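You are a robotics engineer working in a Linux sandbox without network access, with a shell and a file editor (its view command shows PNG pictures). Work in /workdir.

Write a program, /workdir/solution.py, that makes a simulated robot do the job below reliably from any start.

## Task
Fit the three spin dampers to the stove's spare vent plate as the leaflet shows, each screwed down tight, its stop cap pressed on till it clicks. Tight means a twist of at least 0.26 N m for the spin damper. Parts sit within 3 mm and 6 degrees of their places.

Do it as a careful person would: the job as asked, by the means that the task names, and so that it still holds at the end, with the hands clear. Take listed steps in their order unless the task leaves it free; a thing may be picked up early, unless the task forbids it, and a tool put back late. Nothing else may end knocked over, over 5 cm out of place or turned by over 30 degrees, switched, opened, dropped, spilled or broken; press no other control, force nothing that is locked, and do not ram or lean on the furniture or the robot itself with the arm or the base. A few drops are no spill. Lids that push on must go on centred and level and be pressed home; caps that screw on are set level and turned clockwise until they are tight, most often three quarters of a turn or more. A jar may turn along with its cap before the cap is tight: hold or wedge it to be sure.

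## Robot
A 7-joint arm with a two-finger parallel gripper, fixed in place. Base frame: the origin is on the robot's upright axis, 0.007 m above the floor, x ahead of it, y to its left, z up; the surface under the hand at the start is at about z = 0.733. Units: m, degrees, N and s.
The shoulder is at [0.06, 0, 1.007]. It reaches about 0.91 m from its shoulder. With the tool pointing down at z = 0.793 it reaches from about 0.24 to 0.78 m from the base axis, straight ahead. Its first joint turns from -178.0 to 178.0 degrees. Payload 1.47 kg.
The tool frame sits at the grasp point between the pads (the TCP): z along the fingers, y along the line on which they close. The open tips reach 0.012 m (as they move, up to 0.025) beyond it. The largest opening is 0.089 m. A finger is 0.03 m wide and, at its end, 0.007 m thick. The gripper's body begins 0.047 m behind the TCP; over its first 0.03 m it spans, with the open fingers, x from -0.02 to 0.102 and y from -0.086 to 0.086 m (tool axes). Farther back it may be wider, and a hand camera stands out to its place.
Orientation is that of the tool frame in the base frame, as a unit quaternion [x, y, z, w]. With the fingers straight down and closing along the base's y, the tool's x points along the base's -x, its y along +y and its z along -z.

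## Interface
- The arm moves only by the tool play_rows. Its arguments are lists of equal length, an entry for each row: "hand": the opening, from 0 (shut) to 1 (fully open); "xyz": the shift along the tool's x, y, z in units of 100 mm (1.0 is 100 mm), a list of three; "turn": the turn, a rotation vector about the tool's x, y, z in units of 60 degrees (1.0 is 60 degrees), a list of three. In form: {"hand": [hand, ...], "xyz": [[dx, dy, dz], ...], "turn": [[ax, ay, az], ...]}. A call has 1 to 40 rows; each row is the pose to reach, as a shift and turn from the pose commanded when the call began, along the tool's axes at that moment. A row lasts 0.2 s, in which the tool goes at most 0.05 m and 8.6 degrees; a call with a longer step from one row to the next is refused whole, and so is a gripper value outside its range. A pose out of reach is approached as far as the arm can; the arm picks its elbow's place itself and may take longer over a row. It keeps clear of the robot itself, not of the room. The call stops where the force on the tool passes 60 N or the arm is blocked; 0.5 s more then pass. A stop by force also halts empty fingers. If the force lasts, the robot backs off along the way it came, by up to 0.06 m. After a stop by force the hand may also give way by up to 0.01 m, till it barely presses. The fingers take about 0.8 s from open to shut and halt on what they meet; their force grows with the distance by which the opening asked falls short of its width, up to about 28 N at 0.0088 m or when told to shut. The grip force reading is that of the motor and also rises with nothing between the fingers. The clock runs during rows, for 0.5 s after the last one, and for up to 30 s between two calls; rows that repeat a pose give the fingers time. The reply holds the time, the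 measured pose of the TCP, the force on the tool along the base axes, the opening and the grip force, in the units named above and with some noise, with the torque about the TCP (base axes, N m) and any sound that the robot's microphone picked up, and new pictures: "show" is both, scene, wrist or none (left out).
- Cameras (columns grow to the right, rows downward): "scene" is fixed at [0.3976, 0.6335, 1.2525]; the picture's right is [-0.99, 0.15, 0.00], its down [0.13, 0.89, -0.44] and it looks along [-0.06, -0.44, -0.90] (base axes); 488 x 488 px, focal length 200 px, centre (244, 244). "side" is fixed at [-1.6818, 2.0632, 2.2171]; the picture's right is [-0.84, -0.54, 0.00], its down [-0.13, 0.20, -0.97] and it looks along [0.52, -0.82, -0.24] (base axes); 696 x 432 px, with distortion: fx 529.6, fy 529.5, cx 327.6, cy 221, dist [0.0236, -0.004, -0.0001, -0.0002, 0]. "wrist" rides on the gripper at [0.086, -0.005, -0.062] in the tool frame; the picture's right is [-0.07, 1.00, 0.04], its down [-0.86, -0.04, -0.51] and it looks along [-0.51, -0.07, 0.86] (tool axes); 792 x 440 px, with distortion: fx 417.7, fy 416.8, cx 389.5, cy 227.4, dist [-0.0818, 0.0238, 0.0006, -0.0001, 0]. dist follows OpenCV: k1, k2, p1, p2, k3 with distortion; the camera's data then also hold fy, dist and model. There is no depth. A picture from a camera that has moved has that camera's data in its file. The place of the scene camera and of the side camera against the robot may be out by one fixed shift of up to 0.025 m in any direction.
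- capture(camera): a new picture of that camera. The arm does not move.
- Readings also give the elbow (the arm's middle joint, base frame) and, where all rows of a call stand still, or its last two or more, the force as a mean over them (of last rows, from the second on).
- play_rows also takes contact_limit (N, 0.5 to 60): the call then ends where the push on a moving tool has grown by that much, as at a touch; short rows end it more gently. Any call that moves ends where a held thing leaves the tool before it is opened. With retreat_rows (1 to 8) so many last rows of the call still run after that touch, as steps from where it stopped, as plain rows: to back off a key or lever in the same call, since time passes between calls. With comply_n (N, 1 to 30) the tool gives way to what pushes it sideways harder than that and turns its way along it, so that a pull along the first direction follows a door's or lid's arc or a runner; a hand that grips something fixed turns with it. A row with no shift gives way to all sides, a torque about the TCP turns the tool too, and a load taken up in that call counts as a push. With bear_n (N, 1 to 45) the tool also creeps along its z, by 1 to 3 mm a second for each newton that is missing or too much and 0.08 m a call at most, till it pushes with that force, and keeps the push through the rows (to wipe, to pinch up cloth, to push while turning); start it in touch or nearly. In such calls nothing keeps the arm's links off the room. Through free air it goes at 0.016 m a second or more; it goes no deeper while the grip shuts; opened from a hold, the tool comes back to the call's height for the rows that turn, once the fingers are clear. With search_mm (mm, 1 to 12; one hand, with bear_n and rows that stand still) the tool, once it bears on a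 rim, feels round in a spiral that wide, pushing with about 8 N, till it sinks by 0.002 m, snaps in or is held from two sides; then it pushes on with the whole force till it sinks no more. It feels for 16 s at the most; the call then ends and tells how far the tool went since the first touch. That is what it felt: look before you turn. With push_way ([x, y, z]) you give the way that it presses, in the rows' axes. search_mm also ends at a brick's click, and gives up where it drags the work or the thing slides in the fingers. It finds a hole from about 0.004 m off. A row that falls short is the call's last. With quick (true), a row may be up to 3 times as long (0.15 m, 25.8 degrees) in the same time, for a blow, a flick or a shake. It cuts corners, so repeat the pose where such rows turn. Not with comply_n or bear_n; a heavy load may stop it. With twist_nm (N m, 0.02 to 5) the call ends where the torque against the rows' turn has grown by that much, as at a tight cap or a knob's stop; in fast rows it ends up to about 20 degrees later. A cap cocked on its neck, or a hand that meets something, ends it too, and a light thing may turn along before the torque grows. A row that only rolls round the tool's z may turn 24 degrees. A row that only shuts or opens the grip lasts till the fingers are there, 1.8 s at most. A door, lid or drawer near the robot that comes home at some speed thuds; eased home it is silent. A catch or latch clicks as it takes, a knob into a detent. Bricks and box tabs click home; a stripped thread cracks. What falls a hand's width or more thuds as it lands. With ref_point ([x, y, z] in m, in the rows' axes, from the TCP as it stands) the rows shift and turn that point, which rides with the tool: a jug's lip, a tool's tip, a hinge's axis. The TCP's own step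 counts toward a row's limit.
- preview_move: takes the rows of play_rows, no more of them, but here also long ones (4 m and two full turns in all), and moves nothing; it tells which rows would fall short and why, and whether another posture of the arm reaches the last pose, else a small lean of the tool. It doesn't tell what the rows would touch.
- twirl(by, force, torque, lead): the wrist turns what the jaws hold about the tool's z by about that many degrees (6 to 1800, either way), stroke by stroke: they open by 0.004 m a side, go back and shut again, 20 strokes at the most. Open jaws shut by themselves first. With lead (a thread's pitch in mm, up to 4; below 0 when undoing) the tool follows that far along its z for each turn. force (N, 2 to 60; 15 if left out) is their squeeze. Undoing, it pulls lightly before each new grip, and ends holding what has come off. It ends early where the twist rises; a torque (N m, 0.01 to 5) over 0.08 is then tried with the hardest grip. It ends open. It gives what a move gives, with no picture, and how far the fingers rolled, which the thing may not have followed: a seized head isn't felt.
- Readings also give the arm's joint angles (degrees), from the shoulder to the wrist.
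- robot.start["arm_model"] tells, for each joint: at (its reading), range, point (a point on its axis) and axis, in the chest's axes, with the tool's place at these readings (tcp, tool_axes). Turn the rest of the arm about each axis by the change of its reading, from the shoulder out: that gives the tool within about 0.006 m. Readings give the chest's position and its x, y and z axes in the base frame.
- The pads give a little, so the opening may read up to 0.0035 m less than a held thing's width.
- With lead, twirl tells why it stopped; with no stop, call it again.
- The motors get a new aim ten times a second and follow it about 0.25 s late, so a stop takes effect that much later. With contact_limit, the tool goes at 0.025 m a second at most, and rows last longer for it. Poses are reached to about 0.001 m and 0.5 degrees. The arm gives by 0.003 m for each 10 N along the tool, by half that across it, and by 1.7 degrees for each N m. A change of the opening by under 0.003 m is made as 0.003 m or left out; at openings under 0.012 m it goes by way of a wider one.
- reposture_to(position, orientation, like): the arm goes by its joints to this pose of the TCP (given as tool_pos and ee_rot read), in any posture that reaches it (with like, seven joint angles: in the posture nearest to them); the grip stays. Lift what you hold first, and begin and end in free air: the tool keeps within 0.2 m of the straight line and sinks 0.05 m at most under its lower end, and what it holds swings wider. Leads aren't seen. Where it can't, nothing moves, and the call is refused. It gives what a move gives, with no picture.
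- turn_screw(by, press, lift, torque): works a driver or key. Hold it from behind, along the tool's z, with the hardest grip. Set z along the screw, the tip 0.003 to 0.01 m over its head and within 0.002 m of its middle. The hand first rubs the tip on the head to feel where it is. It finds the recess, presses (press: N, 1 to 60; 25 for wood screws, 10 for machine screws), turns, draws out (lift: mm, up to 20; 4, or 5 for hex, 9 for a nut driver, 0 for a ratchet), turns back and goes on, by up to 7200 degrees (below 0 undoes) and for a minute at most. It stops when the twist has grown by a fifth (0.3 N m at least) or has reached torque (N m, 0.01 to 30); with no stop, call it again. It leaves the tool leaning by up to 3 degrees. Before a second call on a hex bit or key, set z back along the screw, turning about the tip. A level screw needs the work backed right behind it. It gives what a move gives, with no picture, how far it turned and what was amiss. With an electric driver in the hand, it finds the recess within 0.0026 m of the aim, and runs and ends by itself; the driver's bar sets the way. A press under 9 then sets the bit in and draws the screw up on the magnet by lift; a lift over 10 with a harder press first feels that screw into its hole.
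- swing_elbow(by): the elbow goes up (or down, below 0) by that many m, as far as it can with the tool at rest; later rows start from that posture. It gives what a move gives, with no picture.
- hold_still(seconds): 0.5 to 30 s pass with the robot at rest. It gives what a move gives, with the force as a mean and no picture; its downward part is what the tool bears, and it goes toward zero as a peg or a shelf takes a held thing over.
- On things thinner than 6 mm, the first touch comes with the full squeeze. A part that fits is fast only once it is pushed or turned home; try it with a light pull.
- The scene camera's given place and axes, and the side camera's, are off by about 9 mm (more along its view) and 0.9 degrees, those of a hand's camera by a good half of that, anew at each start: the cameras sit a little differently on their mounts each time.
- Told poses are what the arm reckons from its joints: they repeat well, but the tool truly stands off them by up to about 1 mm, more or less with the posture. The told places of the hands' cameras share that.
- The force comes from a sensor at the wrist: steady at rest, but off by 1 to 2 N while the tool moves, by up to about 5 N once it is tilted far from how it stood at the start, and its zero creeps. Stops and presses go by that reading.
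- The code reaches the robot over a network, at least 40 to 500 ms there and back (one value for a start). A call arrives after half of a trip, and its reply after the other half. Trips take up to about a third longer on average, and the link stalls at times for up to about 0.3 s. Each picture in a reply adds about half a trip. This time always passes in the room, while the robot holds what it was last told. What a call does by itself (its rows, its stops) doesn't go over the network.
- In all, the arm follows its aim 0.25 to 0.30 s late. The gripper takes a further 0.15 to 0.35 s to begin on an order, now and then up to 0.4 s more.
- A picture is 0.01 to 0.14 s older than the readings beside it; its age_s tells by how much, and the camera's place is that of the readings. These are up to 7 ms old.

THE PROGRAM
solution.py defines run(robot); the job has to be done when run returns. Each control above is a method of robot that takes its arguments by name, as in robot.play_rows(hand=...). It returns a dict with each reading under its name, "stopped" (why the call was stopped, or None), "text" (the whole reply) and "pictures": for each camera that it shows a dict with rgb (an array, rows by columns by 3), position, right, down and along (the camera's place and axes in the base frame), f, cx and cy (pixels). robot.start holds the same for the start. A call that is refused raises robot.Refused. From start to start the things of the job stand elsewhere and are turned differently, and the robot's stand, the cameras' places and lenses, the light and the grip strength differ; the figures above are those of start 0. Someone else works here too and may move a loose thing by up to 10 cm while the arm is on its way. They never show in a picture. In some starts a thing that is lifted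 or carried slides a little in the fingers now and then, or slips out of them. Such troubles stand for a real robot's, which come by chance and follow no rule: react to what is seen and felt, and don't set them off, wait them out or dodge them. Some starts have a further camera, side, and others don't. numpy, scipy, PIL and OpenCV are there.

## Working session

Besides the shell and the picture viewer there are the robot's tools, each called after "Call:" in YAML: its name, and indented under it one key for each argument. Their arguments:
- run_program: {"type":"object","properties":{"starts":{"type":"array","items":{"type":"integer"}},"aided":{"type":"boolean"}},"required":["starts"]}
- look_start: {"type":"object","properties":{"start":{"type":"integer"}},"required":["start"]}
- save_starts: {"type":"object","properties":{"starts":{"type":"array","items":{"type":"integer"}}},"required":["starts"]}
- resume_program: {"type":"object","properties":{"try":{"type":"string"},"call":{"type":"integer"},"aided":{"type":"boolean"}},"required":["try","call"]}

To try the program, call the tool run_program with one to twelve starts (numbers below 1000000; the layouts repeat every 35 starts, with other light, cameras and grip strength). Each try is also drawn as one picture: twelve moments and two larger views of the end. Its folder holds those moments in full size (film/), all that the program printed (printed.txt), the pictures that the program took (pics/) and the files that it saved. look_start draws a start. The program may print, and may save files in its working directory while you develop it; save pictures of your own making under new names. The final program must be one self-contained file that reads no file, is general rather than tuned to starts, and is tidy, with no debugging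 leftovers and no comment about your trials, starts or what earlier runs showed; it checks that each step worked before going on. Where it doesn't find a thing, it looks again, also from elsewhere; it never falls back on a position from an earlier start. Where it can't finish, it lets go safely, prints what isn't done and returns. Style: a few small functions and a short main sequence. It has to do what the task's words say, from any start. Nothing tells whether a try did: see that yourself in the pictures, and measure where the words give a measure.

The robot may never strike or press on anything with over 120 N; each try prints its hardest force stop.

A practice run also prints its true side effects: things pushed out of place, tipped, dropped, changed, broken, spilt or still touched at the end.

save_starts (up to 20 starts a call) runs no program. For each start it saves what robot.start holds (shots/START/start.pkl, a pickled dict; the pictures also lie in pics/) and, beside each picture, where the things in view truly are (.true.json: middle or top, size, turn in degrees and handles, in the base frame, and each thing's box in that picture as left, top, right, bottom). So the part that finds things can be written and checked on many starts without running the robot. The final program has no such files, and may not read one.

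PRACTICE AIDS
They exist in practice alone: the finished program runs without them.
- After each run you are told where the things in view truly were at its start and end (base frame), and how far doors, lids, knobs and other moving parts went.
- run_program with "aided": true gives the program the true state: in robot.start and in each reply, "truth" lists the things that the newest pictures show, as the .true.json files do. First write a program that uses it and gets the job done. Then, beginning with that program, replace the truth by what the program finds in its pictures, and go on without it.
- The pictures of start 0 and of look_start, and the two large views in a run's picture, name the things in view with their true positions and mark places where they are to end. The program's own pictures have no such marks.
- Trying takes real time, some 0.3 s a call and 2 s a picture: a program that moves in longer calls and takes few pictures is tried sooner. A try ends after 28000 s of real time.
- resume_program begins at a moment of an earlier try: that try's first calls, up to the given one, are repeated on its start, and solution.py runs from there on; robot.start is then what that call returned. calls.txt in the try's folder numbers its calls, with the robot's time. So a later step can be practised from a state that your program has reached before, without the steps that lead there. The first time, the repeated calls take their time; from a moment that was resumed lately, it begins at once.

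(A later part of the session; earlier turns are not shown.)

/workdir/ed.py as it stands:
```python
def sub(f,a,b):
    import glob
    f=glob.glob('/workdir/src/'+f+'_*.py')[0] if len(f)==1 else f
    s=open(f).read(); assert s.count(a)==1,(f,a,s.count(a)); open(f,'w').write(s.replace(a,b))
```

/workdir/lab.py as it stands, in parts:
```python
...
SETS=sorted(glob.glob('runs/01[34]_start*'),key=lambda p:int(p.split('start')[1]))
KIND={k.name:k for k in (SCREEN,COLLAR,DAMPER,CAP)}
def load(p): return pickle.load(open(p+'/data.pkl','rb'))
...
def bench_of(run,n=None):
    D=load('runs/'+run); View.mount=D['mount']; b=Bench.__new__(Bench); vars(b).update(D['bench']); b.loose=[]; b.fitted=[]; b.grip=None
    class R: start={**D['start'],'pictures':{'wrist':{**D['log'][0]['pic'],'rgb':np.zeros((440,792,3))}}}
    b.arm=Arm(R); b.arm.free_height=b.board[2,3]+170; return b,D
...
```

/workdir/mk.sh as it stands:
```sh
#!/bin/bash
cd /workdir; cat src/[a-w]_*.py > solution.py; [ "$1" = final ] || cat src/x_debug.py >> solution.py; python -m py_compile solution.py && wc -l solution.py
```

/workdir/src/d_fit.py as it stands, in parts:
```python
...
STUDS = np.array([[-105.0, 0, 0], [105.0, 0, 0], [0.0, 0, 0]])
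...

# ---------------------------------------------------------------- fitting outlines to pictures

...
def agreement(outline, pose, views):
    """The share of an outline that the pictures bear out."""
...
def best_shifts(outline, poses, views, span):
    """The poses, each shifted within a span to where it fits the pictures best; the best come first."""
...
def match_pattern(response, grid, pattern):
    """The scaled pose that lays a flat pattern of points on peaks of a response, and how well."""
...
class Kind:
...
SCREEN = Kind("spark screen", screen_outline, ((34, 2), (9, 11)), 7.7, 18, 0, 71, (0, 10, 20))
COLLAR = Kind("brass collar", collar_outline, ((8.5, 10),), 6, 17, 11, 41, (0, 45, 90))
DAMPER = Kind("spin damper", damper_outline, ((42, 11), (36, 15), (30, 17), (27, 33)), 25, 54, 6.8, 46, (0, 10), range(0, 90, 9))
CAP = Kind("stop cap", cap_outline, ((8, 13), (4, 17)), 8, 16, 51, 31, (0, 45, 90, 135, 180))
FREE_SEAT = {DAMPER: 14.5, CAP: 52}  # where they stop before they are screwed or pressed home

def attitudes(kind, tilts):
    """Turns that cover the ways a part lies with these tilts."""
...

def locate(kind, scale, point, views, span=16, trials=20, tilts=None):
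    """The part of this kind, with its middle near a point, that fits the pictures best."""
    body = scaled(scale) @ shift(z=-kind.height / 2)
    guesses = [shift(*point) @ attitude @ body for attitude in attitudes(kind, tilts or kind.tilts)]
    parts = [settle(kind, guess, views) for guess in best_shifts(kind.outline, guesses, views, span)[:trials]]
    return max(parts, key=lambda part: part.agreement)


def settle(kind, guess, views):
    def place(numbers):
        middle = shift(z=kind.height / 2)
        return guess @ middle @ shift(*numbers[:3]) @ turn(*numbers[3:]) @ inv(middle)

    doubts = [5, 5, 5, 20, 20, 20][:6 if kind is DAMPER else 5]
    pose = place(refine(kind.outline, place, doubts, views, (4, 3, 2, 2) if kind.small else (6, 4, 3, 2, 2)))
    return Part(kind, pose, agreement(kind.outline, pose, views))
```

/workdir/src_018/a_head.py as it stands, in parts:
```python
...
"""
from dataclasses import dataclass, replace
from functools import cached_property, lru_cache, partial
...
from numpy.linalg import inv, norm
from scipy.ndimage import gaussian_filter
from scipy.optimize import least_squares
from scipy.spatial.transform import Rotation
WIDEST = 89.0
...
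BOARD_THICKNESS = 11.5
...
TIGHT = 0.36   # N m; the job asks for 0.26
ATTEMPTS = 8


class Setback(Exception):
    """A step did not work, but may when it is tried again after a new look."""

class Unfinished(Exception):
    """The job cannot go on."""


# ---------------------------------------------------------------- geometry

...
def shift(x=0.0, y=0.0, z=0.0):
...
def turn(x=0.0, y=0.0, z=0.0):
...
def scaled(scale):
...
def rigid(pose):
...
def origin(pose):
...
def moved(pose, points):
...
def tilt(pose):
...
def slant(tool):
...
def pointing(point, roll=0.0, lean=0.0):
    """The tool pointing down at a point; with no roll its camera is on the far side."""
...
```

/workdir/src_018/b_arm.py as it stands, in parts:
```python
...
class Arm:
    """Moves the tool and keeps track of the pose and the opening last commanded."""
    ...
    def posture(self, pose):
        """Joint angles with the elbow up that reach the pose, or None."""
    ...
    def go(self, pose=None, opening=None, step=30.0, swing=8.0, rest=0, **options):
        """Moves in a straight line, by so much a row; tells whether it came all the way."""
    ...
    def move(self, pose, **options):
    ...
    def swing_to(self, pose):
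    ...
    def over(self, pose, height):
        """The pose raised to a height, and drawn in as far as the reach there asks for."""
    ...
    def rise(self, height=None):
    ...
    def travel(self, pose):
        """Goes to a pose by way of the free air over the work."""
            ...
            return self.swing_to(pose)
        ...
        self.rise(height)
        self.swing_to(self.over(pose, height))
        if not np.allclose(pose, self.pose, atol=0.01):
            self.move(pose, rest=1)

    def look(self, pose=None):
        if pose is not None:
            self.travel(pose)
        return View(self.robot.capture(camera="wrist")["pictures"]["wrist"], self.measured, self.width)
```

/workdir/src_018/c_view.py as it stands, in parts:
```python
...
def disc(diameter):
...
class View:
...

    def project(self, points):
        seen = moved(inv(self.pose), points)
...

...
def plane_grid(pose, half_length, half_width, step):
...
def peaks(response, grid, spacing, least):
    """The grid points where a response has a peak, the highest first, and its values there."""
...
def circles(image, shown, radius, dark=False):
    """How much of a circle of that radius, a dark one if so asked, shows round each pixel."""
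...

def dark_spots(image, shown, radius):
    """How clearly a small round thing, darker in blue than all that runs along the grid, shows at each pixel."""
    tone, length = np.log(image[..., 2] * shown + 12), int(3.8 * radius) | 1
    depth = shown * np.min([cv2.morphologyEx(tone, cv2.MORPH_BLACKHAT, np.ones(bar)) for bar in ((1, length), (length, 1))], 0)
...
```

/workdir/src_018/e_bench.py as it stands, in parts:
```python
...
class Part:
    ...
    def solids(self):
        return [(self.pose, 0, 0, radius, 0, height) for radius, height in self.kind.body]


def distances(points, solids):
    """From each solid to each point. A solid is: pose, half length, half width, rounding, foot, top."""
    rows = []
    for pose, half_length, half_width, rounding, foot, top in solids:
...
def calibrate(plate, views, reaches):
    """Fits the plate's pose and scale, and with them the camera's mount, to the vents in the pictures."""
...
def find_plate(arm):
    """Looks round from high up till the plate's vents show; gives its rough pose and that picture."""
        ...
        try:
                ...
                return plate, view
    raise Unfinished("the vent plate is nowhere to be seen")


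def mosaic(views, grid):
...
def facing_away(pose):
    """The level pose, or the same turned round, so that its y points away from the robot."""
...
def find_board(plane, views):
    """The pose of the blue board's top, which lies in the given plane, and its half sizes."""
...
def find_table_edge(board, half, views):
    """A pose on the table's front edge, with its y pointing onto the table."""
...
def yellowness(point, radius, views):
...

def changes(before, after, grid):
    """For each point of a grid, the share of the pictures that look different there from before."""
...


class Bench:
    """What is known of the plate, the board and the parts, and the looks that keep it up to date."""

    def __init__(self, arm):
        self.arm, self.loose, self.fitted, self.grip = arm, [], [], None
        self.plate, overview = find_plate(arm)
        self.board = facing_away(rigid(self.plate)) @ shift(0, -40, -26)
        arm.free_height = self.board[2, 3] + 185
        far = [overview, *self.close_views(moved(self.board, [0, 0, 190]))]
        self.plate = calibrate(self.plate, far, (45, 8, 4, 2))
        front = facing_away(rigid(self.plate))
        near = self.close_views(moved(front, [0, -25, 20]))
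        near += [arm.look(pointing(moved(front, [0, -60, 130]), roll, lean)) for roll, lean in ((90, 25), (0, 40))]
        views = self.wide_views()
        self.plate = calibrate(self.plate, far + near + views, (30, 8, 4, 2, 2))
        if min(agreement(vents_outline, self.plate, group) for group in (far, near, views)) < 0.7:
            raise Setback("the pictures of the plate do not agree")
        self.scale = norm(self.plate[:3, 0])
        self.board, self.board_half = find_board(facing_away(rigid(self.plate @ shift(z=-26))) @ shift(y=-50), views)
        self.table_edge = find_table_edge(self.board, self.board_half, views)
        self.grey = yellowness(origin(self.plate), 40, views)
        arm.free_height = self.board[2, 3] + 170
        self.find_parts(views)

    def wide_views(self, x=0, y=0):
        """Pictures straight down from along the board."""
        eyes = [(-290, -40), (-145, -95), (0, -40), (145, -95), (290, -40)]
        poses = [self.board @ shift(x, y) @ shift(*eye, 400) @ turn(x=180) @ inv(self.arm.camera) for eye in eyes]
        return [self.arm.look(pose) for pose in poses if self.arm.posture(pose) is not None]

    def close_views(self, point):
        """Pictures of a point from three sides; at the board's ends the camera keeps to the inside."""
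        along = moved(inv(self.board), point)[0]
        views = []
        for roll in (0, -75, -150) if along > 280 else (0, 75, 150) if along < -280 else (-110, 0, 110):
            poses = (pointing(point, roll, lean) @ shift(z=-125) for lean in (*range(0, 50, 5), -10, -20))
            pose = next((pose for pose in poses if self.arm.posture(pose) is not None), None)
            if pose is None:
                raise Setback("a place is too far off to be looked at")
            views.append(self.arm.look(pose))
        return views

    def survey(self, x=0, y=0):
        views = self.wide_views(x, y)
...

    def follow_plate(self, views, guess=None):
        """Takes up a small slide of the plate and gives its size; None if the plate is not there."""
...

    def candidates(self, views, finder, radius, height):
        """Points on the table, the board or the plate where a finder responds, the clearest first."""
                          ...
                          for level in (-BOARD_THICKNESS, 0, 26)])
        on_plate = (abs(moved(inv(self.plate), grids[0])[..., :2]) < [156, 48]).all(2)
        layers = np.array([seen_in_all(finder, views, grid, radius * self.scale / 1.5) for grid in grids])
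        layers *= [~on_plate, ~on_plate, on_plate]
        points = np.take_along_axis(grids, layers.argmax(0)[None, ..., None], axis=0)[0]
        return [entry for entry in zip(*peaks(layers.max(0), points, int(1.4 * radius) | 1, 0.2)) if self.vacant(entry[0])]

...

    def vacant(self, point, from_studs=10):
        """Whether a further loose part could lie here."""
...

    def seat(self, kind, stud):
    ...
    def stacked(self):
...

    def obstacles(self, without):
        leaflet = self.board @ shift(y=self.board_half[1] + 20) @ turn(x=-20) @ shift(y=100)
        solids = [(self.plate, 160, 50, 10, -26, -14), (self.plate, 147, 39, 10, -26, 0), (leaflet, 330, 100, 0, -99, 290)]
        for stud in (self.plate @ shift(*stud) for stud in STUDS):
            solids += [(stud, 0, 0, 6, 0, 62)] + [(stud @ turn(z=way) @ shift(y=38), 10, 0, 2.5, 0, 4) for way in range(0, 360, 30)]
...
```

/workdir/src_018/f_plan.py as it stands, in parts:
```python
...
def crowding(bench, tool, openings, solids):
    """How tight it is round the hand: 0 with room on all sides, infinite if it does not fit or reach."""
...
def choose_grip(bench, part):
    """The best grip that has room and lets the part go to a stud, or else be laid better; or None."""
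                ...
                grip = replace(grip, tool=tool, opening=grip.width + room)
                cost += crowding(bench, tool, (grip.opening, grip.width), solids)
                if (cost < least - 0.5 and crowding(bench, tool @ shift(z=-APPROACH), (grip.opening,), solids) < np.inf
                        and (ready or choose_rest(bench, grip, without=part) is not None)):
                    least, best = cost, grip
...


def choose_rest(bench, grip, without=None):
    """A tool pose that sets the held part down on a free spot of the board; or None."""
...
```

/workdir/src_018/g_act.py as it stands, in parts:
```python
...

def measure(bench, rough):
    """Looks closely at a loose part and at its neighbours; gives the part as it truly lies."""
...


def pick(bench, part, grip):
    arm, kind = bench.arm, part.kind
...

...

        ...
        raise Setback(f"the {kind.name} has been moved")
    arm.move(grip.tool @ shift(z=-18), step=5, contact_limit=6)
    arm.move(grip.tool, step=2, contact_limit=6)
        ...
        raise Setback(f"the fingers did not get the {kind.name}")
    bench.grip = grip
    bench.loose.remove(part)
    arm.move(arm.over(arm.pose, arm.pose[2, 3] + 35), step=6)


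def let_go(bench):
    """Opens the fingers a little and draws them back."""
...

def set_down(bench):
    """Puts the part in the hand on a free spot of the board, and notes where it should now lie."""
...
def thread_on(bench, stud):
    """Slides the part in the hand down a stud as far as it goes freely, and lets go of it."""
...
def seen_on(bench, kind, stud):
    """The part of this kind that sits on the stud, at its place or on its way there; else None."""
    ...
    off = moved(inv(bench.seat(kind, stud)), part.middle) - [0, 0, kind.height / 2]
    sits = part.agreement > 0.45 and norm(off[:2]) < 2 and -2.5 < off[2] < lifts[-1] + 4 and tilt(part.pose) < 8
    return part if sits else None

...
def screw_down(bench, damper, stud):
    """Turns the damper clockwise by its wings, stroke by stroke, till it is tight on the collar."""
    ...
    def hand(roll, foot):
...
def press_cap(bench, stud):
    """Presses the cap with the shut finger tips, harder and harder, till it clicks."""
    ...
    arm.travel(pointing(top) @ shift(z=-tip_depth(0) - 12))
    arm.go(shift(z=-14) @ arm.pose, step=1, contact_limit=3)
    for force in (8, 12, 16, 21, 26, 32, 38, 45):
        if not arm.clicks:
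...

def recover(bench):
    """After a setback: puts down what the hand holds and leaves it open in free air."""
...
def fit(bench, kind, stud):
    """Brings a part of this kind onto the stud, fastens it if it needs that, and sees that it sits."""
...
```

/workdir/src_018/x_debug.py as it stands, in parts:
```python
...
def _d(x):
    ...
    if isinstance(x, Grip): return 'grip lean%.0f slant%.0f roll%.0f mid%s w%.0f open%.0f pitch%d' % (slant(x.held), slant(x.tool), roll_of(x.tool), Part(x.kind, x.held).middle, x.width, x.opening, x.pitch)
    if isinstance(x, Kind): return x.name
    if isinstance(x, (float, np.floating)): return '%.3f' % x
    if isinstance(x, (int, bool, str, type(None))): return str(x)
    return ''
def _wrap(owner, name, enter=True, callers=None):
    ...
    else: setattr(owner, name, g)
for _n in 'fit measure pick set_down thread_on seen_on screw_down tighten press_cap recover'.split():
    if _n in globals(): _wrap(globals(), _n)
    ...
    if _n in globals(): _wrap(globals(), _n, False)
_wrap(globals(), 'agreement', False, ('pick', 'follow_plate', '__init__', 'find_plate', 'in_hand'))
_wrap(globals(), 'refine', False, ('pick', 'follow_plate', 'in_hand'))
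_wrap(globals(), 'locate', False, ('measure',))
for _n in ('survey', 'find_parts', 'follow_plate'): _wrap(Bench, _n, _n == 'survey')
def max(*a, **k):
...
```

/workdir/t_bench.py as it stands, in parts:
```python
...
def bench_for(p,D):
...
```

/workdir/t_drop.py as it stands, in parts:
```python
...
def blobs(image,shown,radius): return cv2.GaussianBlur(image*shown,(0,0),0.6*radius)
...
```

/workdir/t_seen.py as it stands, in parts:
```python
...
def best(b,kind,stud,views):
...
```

View /workdir/pics/a.png

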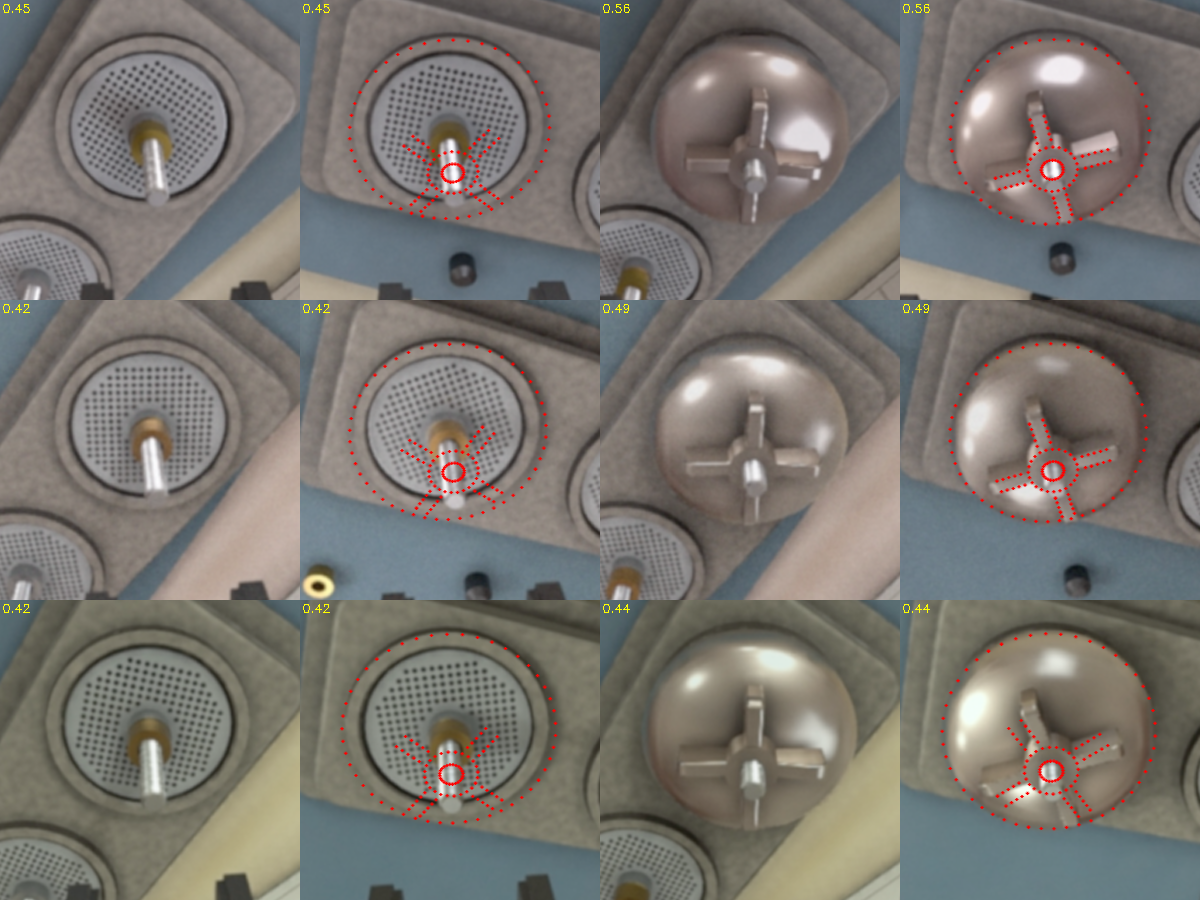

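```bash
cd /workdir && python - <<'E'
from ed import sub
sub('a',"from dataclasses import","from contextlib import suppress\nfrom copy import copy\nfrom dataclasses import")
sub('a',"from scipy.ndimage import gaussian_filter\n","")
sub('a','''ATTEMPTS = 8

''','''ATTEMPTS = 8

''')
# ---- arm
sub('b','''        self.swing_to(self.over(pose, height))
        if not np.allclose(pose, self.pose, atol=0.01):
            self.move(pose, rest=1)
''','''        self.swing_to(self.over(pose, height))
        over_studs = self.over(pose, height - 50)
        if not np.allclose(over_studs, self.pose, atol=0.01):
            self.move(over_studs, rest=1)
        if not np.allclose(pose, self.pose, atol=0.01):
            self.move(pose, step=5, rest=1, contact_limit=8)
''')
# ---- view
sub('c','''    def project(self, points):''','''    def changes_since(self, earlier):
        """The view with a mask for its picture: where it differs from an earlier one from the same place."""
        ratio, view = np.log((self.image + 12) / (earlier.image + 12)), copy(self)
        differs = norm(ratio - np.median(ratio, (0, 1)), axis=2) > 0.2
        view.image = cv2.morphologyEx(differs.astype(np.float32), cv2.MORPH_OPEN, disc(3))
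        return view

    def project(self, points):''')
sub('c','''def dark_spots(''','''def blobs(mask, shown, radius):
    return cv2.GaussianBlur(mask * shown, (0, 0), 0.6 * radius)


def dark_spots(''')
sub('c',"int(3.8 * radius)","int(5.5 * radius)")
# ---- fit
sub('d','''FREE_SEAT =''','''KINDS = (SCREEN, COLLAR, DAMPER, CAP)  # in the leaflet's order
FREE_SEAT =''')
s=open('src/d_fit.py').read()
a=s.index('def locate('); b=s.index('def settle(')
s=s[:a]+'''def locate(kind, scale, point, views, span, trials=20, tilts=None, known=()):
    """The part of this kind, with its middle near a point and not a known one, that fits the pictures best."""
    body = scaled(scale) @ shift(z=-kind.height / 2)
    guesses = [shift(*point) @ attitude @ body for attitude in attitudes(kind, tilts or kind.tilts)]
    parts = [settle(kind, guess, views) for guess in best_shifts(kind.outline, guesses, views, span)[:trials]]
    new = [part for part in parts if not any(part.same_as(other) for other in known)]
    return max(new, key=lambda part: part.agreement, default=Part(kind, guesses[0], 0))


'''+s[b:]
open('src/d_fit.py','w').write(s)
# ---- bench
sub('e','''for radius, height in self.kind.body]
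''','''for radius, height in self.kind.body]

    def same_as(self, other):
        alike = other.kind is self.kind or other.kind.small and self.kind.small
        return alike and norm((other.middle - self.middle) * [1, 1, 0.6]) < 8
''')
s=open('src/e_bench.py').read()
a=s.index('def changes('); b=s.index('class Bench')
s=s[:a]+s[b:]
a=s.index('    def __init__(self, arm)'); b=s.index('    def follow_plate')
s=s[:a]+'''    def __init__(self, arm):
        self.arm, self.loose, self.fitted = arm, [], []
        self.grip, self.tried = None, []  # the grip on the part in the hand, and the tool poses of those so far
        self.latest, self.complete = [], {}  # wide pictures: the last, and for each kind the last with none missing

    def set_up(self):
        """Finds the plate, the board and the parts, and measures how the camera sits on the hand."""
        arm = self.arm
        self.plate, overview = find_plate(arm)
        self.board, self.board_half = facing_away(rigid(self.plate)) @ shift(0, -40, -26), np.array([400, 200])
        arm.free_height = self.board[2, 3] + 185
        far = [overview, *self.close_views(moved(self.board, [0, 0, 190]))]
        self.plate = calibrate(self.plate, far, (45, 8, 4, 2))
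        front = facing_away(rigid(self.plate))
        near = self.close_views(moved(front, [0, -25, 20]))
        near += [arm.look(pointing(moved(front, [0, -60, 130]), roll, lean)) for roll, lean in ((90, 25), (0, 40))]
        self.lookout = self.board
        views = self.wide_views()
        self.plate = calibrate(self.plate, far + near + views, (30, 8, 4, 2, 2))
        if min(agreement(vents_outline, self.plate, group) for group in (far, near, views)) < 0.7:
            raise Setback("the pictures of the plate do not agree")
        self.scale = norm(self.plate[:3, 0])
        self.board, self.board_half = find_board(facing_away(rigid(self.plate @ shift(z=-26))) @ shift(y=-50), views)
        self.table_edge = find_table_edge(self.board, self.board_half, views)
        self.grey = yellowness(origin(self.plate), 40, views)
        arm.free_height = self.board[2, 3] + 170
        self.complete = dict.fromkeys(KINDS, views)
        self.find_parts(views)

    def wide_views(self, aside=0):
        """Pictures straight down from along the board."""
        eyes = np.add([(-290, -40), (-145, -95), (0, -40), (145, -95), (290, -40)], (60 * aside, -40 * aside))
        poses = [self.lookout @ shift(*eye, 400) @ turn(x=180) @ inv(self.arm.camera) for eye in eyes]
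        views = [self.arm.look(pose) for pose in poses if self.arm.posture(pose) is not None]
        self.latest = self.latest if aside else views
        return views

    def close_views(self, point):
        """Pictures of a point from three sides; at the board's ends the camera keeps to the inside."""
        along = moved(inv(self.board), point)[0]
        views = []
        for roll in (0, -75, -150) if along > 280 else (0, 75, 150) if along < -280 else (-110, 0, 110):
            poses = (pointing(point, roll, lean) @ shift(z=-125) for lean in (*range(0, 50, 5), -10, -20))
            pose = next((pose for pose in poses if crowding(self, pose, (WIDEST,), [self.leaflet(20)]) < np.inf), None)
            if pose is None:
                raise Setback("a place is too far off to be looked at")
            views.append(self.arm.look(pose))
        return views

    def survey(self, aside=0):
        """Finds the plate and the loose parts anew."""
        views = self.wide_views(aside)
        if self.follow_plate(views) is None:
            grid = plane_grid(self.board @ shift(z=31 * self.scale), 500, 220, 1.5)
            rings = circles(*mosaic(views, grid), 41 * self.scale / 1.5)
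            found = match_pattern(rings, grid, STUDS)[0]
            found = rigid(found) @ turn(z=180 * (found[:3, 0] @ self.plate[:3, 0] < 0)) @ scaled(self.scale)
            if self.follow_plate(views, shift(z=self.plate[2, 3] - found[2, 3]) @ found) is None:
                raise Setback("the plate is not to be seen")
        self.find_parts(views)
        self.complete.update({kind: views for kind in KINDS if not aside and not self.missing(kind)})

'''+s[b:]
a=s.index('        return [entry for entry in zip(*peaks'); b=s.index('    def vacant')
s=s[:a]+'''        return list(zip(*peaks(layers.max(0), points, int(1.4 * radius) | 1, 0.2)))

    def find_parts(self, views):
        """Lists the loose parts that the pictures show, the surest first."""
        self.loose = []
        for sought, finder, height, least in ((SCREEN, circles, 2, 0.58), (DAMPER, circles, 7, 0.45), (CAP, dark_spots, 6, 0.4)):
            found = []
            places = [place for place in self.candidates(views, finder, sought.radius, height) if self.vacant(place[0])]
            for point, strength in places[:20 if sought is CAP else 6]:
                kind = COLLAR if sought is CAP and self.brass(point, views) else sought
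                if kind is not CAP or self.vacant(point, 42):
                    part = locate(kind, self.scale, point + [0, 0, kind.height / 2 - height], views, 10, 5)
                    found += [(part.agreement + strength, part)] * int(part.agreement > max(least, 0.85 - strength))
            for _, part in sorted(found, key=lambda entry: -entry[0]):
                if self.missing(part.kind) and self.vacant(part.middle):
                    self.loose.append(part)

    def find_strays(self, kind):
        """Looks closely for missing parts where the pictures have changed since none was missing."""
        masks = [view.changes_since(earlier) for view, earlier in zip(self.latest, self.complete[kind])]
        for point, _ in self.candidates(masks, blobs, kind.radius, kind.height / 2)[:8]:
            if self.missing(kind) and moved(inv(self.table_edge), point)[1] > 0:
                with suppress(Setback):
                    self.measure(kind, point, 30)

    def measure(self, kind, point, span):
        """Looks closely for an unlisted part near a point; lists and gives it, and corrects its neighbours."""
        views, known = self.close_views(point), self.loose + self.stacked()
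        part = locate(kind, self.scale, point, views, span, known=known)
        if part.agreement < 0.65 and kind is SCREEN:
            tumbled = locate(kind, self.scale, point, views, 36, tilts=range(30, 181, 15), known=known)
            part = tumbled if tumbled.agreement > part.agreement + 0.1 else part
        if part.agreement < 0.57 or kind.small and self.brass(part.middle, views) != (kind is COLLAR):
            raise Setback(f"a {kind.name} is not where it seemed to be")
        for other in self.loose:
            if norm(other.middle - part.middle) < 45 + other.kind.radius + kind.radius:
                rest = [part] + [third for third in known if third is not other]
                closer = locate(other.kind, self.scale, other.middle, views, 10, known=rest)
                other.pose = closer.pose if closer.agreement > 0.57 else other.pose
        self.loose.append(part)
        return part

    def brass(self, point, views):
        return yellowness(point, 6, views) > self.grey + 0.28

    def missing(self, kind):
        return sum(part.kind is kind for part in self.loose + self.stacked()) < len(STUDS)

    def on_plate(self, points):
        return (abs(moved(inv(self.plate), points)[..., :2]) < [156, 48]).all(-1)

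'''+s[b:]
s=s.replace('''        on_plate = (abs(moved(inv(self.plate), grids[0])[..., :2]) < [156, 48]).all(2)
''','''        on_plate = self.on_plate(grids[0])
''')
a=s.index('    def obstacles'); b=s.index('        for stud in (self.plate @')
s=s[:a]+'''    def leaflet(self, margin=0):
        """The room taken by the leaflet, which stands behind the board and leans back."""
        return self.board @ shift(y=self.board_half[1] + 20) @ turn(x=-20) @ shift(y=100), 330, 100, margin, -99, 290

    def obstacles(self, without):
        solids = [(self.plate, 160, 50, 10, -26, -14), (self.plate, 147, 39, 10, -26, 0), self.leaflet()]
'''+s[b:]
open('src/e_bench.py','w').write(s)

sub('f','''                cost += crowding(bench, tool, (grip.opening, grip.width), solids)
''','''                cost += crowding(bench, tool, (grip.opening, grip.width), solids)
                cost += 8 * sum(norm(origin(tool - old)) < 9 and abs(tool[:3, 1] @ old[:3, 1]) > 0.85 for old in bench.tried)
''')
s=open('src/g_act.py').read()
a=s.index('def measure('); b=s.index('def pick(')
s=s[:a]+'''def remeasure(bench, part):
    bench.loose.remove(part)
    return bench.measure(part.kind, part.middle, 14 + part.kind.radius / 3)


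'''+s[b:]
s=s.replace('''    arm.move(grip.tool @ shift(z=-18), step=5''','''    bench.tried.append(grip.tool)
    arm.move(grip.tool @ shift(z=-18), step=5''')
s=s.replace('''    bench.grip = grip
    bench.loose''','''    bench.grip, bench.tried = grip, []
    bench.loose''')
a=s.index('def set_down('); b=s.index('# ---------------------------------------------------------------- fitting')
s=s[:a]+'''def set_down(bench, rest=None):
    """Puts the part in the hand on a free spot of the board; gives it as it should now lie."""
    arm, grip = bench.arm, bench.grip
    rest = choose_rest(bench, grip) if rest is None else rest
    if rest is None:
        raise Setback(f"there is no room to put the {grip.kind.name} down")
    arm.travel(shift(z=12) @ rest)
    arm.go(rest, step=1.5, contact_limit=4)
    part = Part(grip.kind, arm.pose @ grip.held)
    bench.loose.append(part)
    let_go(bench)
    return part


def put_back(bench):
    set_down(bench, bench.grip.tool)


def put_below(bench):
    arm = bench.arm
    arm.go(shift(z=bench.board[2, 3] - BOARD_THICKNESS - arm.pose[2, 3]) @ arm.pose, step=5, contact_limit=4)
    let_go(bench)


def choose_part(bench, kind):
    """A part of this kind and a grip for it, or else one of another kind that is in the way."""
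    stock = [part for part in bench.loose if part.kind is kind]
    stock.sort(key=lambda part: (not bench.on_plate(part.middle), tilt(part.pose) > 30))
    gaps = {other: min(norm(other.middle - part.middle) for part in stock) - other.kind.radius - kind.radius
            for other in bench.loose if stock and other.kind is not kind}
    for part in stock + [other for other in sorted(gaps, key=gaps.get) if gaps[other] < 40]:
        part = remeasure(bench, part)
        grip = choose_grip(bench, part)
        if grip:
            return part, grip
    raise Setback(f"there is no room to grip a {kind.name}" if stock else f"no loose {kind.name} is to be seen")


def fetch(bench, kind):
    """Ends with a part held upright from above; one that cannot be taken so is first laid better."""
    if bench.missing(kind):
        bench.find_strays(kind)
    for _ in range(6):
        part, grip = choose_part(bench, kind)
        pick(bench, part, grip)
        if grip.ready and part.kind is kind:
            return
        set_down(bench)
    raise Setback(f"the {kind.name} will not stand upright")


'''+s[b:]
s=s.replace('''    sits = part.agreement > 0.45 and norm(off[:2]) < 2 and -2.5 < off[2] < lifts[-1] + 4 and tilt(part.pose) < 8
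''','''    least = max(0.38, settle(SCREEN, bench.seat(SCREEN, stud), views).agreement) if kind is DAMPER else 0.53
    sits = part.agreement > least and norm(off[:2]) < 3 and -3 < off[2] < lifts[-1] + 4 and tilt(part.pose) < 8
''')
s=s.replace('''    arm.go(shift(z=-14) @ arm.pose, step=1, contact_limit=3)
''','''    if arm.go(shift(z=-17) @ arm.pose, step=1, contact_limit=3):
        raise Setback("the fingers did not meet the stop cap")
''')
a=s.index('def recover(')
s=s[:a]+'''def fit(bench, kind, stud, attempt):
    """Brings a part of this kind onto the stud, fastens it if it needs that, and sees that it sits."""
    if attempt or kind is not SCREEN and bench.fitted[-1][0] is not kind:
        bench.survey(aside=(0, 0, 0, 1, 0, -1)[attempt % 6])
    part = seen_on(bench, kind, stud) if attempt and bench.missing(kind) else None
    if part is None:
        fetch(bench, kind)
        thread_on(bench, stud)
        part = seen_on(bench, kind, stud)
    if part and kind in FREE_SEAT:
        screw_down(bench, part, stud) if kind is DAMPER else press_cap(bench, stud)
        part = seen_on(bench, kind, stud)
    if part is None or part.pose[2, 3] > bench.seat(kind, stud)[2, 3] + 3:
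        raise Setback(f"the {kind.name} does not sit right on its stud")
    bench.fitted.append((kind, stud))


# ---------------------------------------------------------------- the job

def recover(bench):
    """After a setback: puts down what the hand holds and leaves it open in free air."""
    arm = bench.arm
    for put_down in (set_down, put_back, put_below):
        if bench.grip and arm.width > 3:
            with suppress(Setback):
                put_down(bench)
    bench.grip = None
    with suppress(Setback):
        arm.go(opening=max(arm.width + 9, 28) if arm.opening == 0 else None)
        arm.go(arm.over(arm.pose, arm.free_height + 0.7 * slant(arm.pose)), step=15)
        arm.go(opening=WIDEST)


def persist(bench, step, what):
    """Tries a step till it works; otherwise says what is not done. Tells whether it worked."""
    for attempt in range(ATTEMPTS):
        try:
            step(attempt)
            return True
        except Setback as setback:
            reason = setback
            recover(bench)
    print(f"Not done: {what}, because {reason}.")
    return False


def run(robot):
    bench = Bench(Arm(robot))
    if not persist(bench, lambda attempt: bench.set_up(), "the whole job"):
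        return
    studs = range(len(STUDS))
    for kind in KINDS:
        studs = [stud for stud in studs
                 if persist(bench, partial(fit, bench, kind, stud), f"one stud's {kind.name} and all that goes over it")]
    with suppress(Setback):
        bench.arm.rise(bench.arm.free_height + 80)
'''
open('src/g_act.py','w').write(s)
sub('a','''class Unfinished(Exception):
    """The job cannot go on."""


''','')
sub('e','raise Unfinished(','raise Setback(')
sub('src/x_debug.py',"'fit measure pick set_down","'fit pick put_back put_below set_down")
sub('src/x_debug.py',"'__init__', 'find_plate'","'set_up', 'find_plate'")
sub('src/x_debug.py',"for _n in ('survey', 'find_parts', 'follow_plate'): _wrap(Bench, _n, _n == 'survey')","for _n in ('survey', 'find_parts', 'follow_plate', 'measure', 'find_strays'): _wrap(Bench, _n, _n not in ('find_parts', 'follow_plate'))\n_wrap(globals(), 'settle', False, ('seen_on',))\n_wrap(globals(), 'yellowness', False, ('set_up',))")
sub('src/x_debug.py',"    if isinstance(x, Kind): return x.name\n","    if isinstance(x, Kind): return x.name\n    if isinstance(x, np.ndarray) and x.ndim == 1: return str(x)\n")
sub('lab.py',"b.loose=[]; b.fitted=[]; b.grip=None\n","b.loose=[]; b.fitted=[]; b.grip=None; b.tried=[]\n")
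E
./mk.sh; cat t_held.py | head -30
```

```text
1362 solution.py
import sys
exec(open('lab.py').read())
for p in sorted(glob.glob('runs/%s_*'%sys.argv[1])):
    D=load(p); o=[]
    for l in D['log']:
        if 'thread_on' in l['tag']:
            k=KIND[l['held'][0]]; m=Part(k,l['tool']@l['held'][1],0).middle
            T=[t for t in thing(l['truth'],k.name) if norm(np.multiply(t['centre'],1000)-m)<20]
            if not T: o.append('%d?'%l['n']); continue
            e=l['tool'][:3,:3].T@(np.multiply(T[0]['centre'],1000)-m)
            if norm(e[:2])>1.3 or abs(e[2])>2 or T[0]['tilt']%180>1: o.append('%d %s %s t%d'%(l['n'],k.name[-6:],e,T[0]['tilt']))
    print(p[9:],'; '.join(o))
```

```bash
cd /workdir && python - <<'E'
from ed import sub
sub('g',"tilt(part.pose) > 30))","tilt(part.pose) // 30))")
sub('g','''    bench.loose.remove(part)
    return bench.measure(part.kind, part.middle, 14 + part.kind.radius / 3)
''','''    bench.loose.remove(part)
    bench.mistaken.append(part)
    found = bench.measure(part.kind, part.middle, 14 + part.kind.radius / 3)
    bench.mistaken.remove(part)
    return found
''')
sub('e',"self.arm, self.loose, self.fitted = arm, [], []","self.arm, self.loose, self.fitted, self.mistaken = arm, [], [], []")
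sub('e',"views, 10, 5)\n                    found","views, 10, 5,\n                                  known=self.mistaken)\n                    found")
sub('e','''        views = self.wide_views(aside)
        if self.follow''','''        views = self.wide_views(aside)
        self.mistaken = [] if aside else self.mistaken
        if self.follow''')
E
cat > /tmp/t.py <<'E'
exec(open('t_bench.py').read().split("if __name__")[0])
for p in SETS:
    D=load(p); b,V=bench_for(p,D); L=D['log']; Y={}; leans=[]
    b.arm.look=lambda pose: leans.append(round(slant(pose)))
    for i,n,P,q in pickle.load(open(p+'/parts.pkl','rb')):
        part=Part(KIND[n],P,q)
        try: b.close_views(part.middle)
        except Setback: print('NO VIEW',n)
        if part.kind.small:
            Y.setdefault(n,[]).append(round(float(yellowness(part.middle,6,[view(l) for l in L[i:i+3]])-b.grey),2))
    print(p[-2:],Y,[l for l in leans if l])
E
python /tmp/t.py
```

```text
t0 {'stop cap': [-0.03, -0.09, -0.09], 'brass collar': [0.63, 0.58, 0.63]} [10, 10, 10, 5]
t1 {'stop cap': [-0.08, -0.1, -0.05], 'brass collar': [0.64, 0.64, 0.63]} []
t5 {'stop cap': [-0.07, -0.02, -0.06], 'brass collar': [0.68, 0.59, 0.65]} [5, 5, 5, 5]
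t7 {'stop cap': [-0.06, -0.06, -0.04], 'brass collar': [0.66, 0.66, 0.75]} [10, 10, 10, 5, 5, 5, 5, 5, 5]
t8 {'stop cap': [-0.02, -0.07, -0.07], 'brass collar': [0.89, 0.89, 0.97]} [10, 10, 10]
12 {'stop cap': [0.02, -0.02, -0.06], 'brass collar': [0.74, 0.75, 0.67]} []
15 {'stop cap': [-0.07, -0.07, -0.0], 'brass collar': [0.93, 0.9, 0.92]} [5]
17 {'stop cap': [-0.02, -0.05, -0.03], 'brass collar': [0.84, 0.82, 0.82]} [5, 5, 5, 5]
18 {'stop cap': [-0.02, -0.08, -0.03], 'brass collar': [0.82, 0.8, 0.79]} [15, 15, 15]
20 {'stop cap': [-0.02, -0.02, -0.03], 'brass collar': [0.63, 0.62, 0.63]} [15, 15, 15, 10, 10, 10]
22 {'stop cap': [-0.06, -0.03, -0.06], 'brass collar': [0.76, 0.83, 0.82]} [15, 10, 5]
26 {'stop cap': [-0.06, -0.08, -0.08], 'brass collar': [0.97, 0.96, 0.99]} [5, 5]
33 {'brass collar': [0.65, 0.71, 0.67], 'stop cap': [-0.08, -0.05, -0.04]} [5]
```

```bash
cd /workdir && sed -i 's/b.grip=None; b.tried=\[\]/b.grip=None; b.tried=[]; b.mistaken=[]/' lab.py && sed -i 's/b.loose=\[\]; b.fitted=\[\]$/b.loose=[]; b.fitted=[]; b.tried=[]; b.mistaken=[]/' t_bench.py && ./mk.sh
```

```text
1367 solution.py
```

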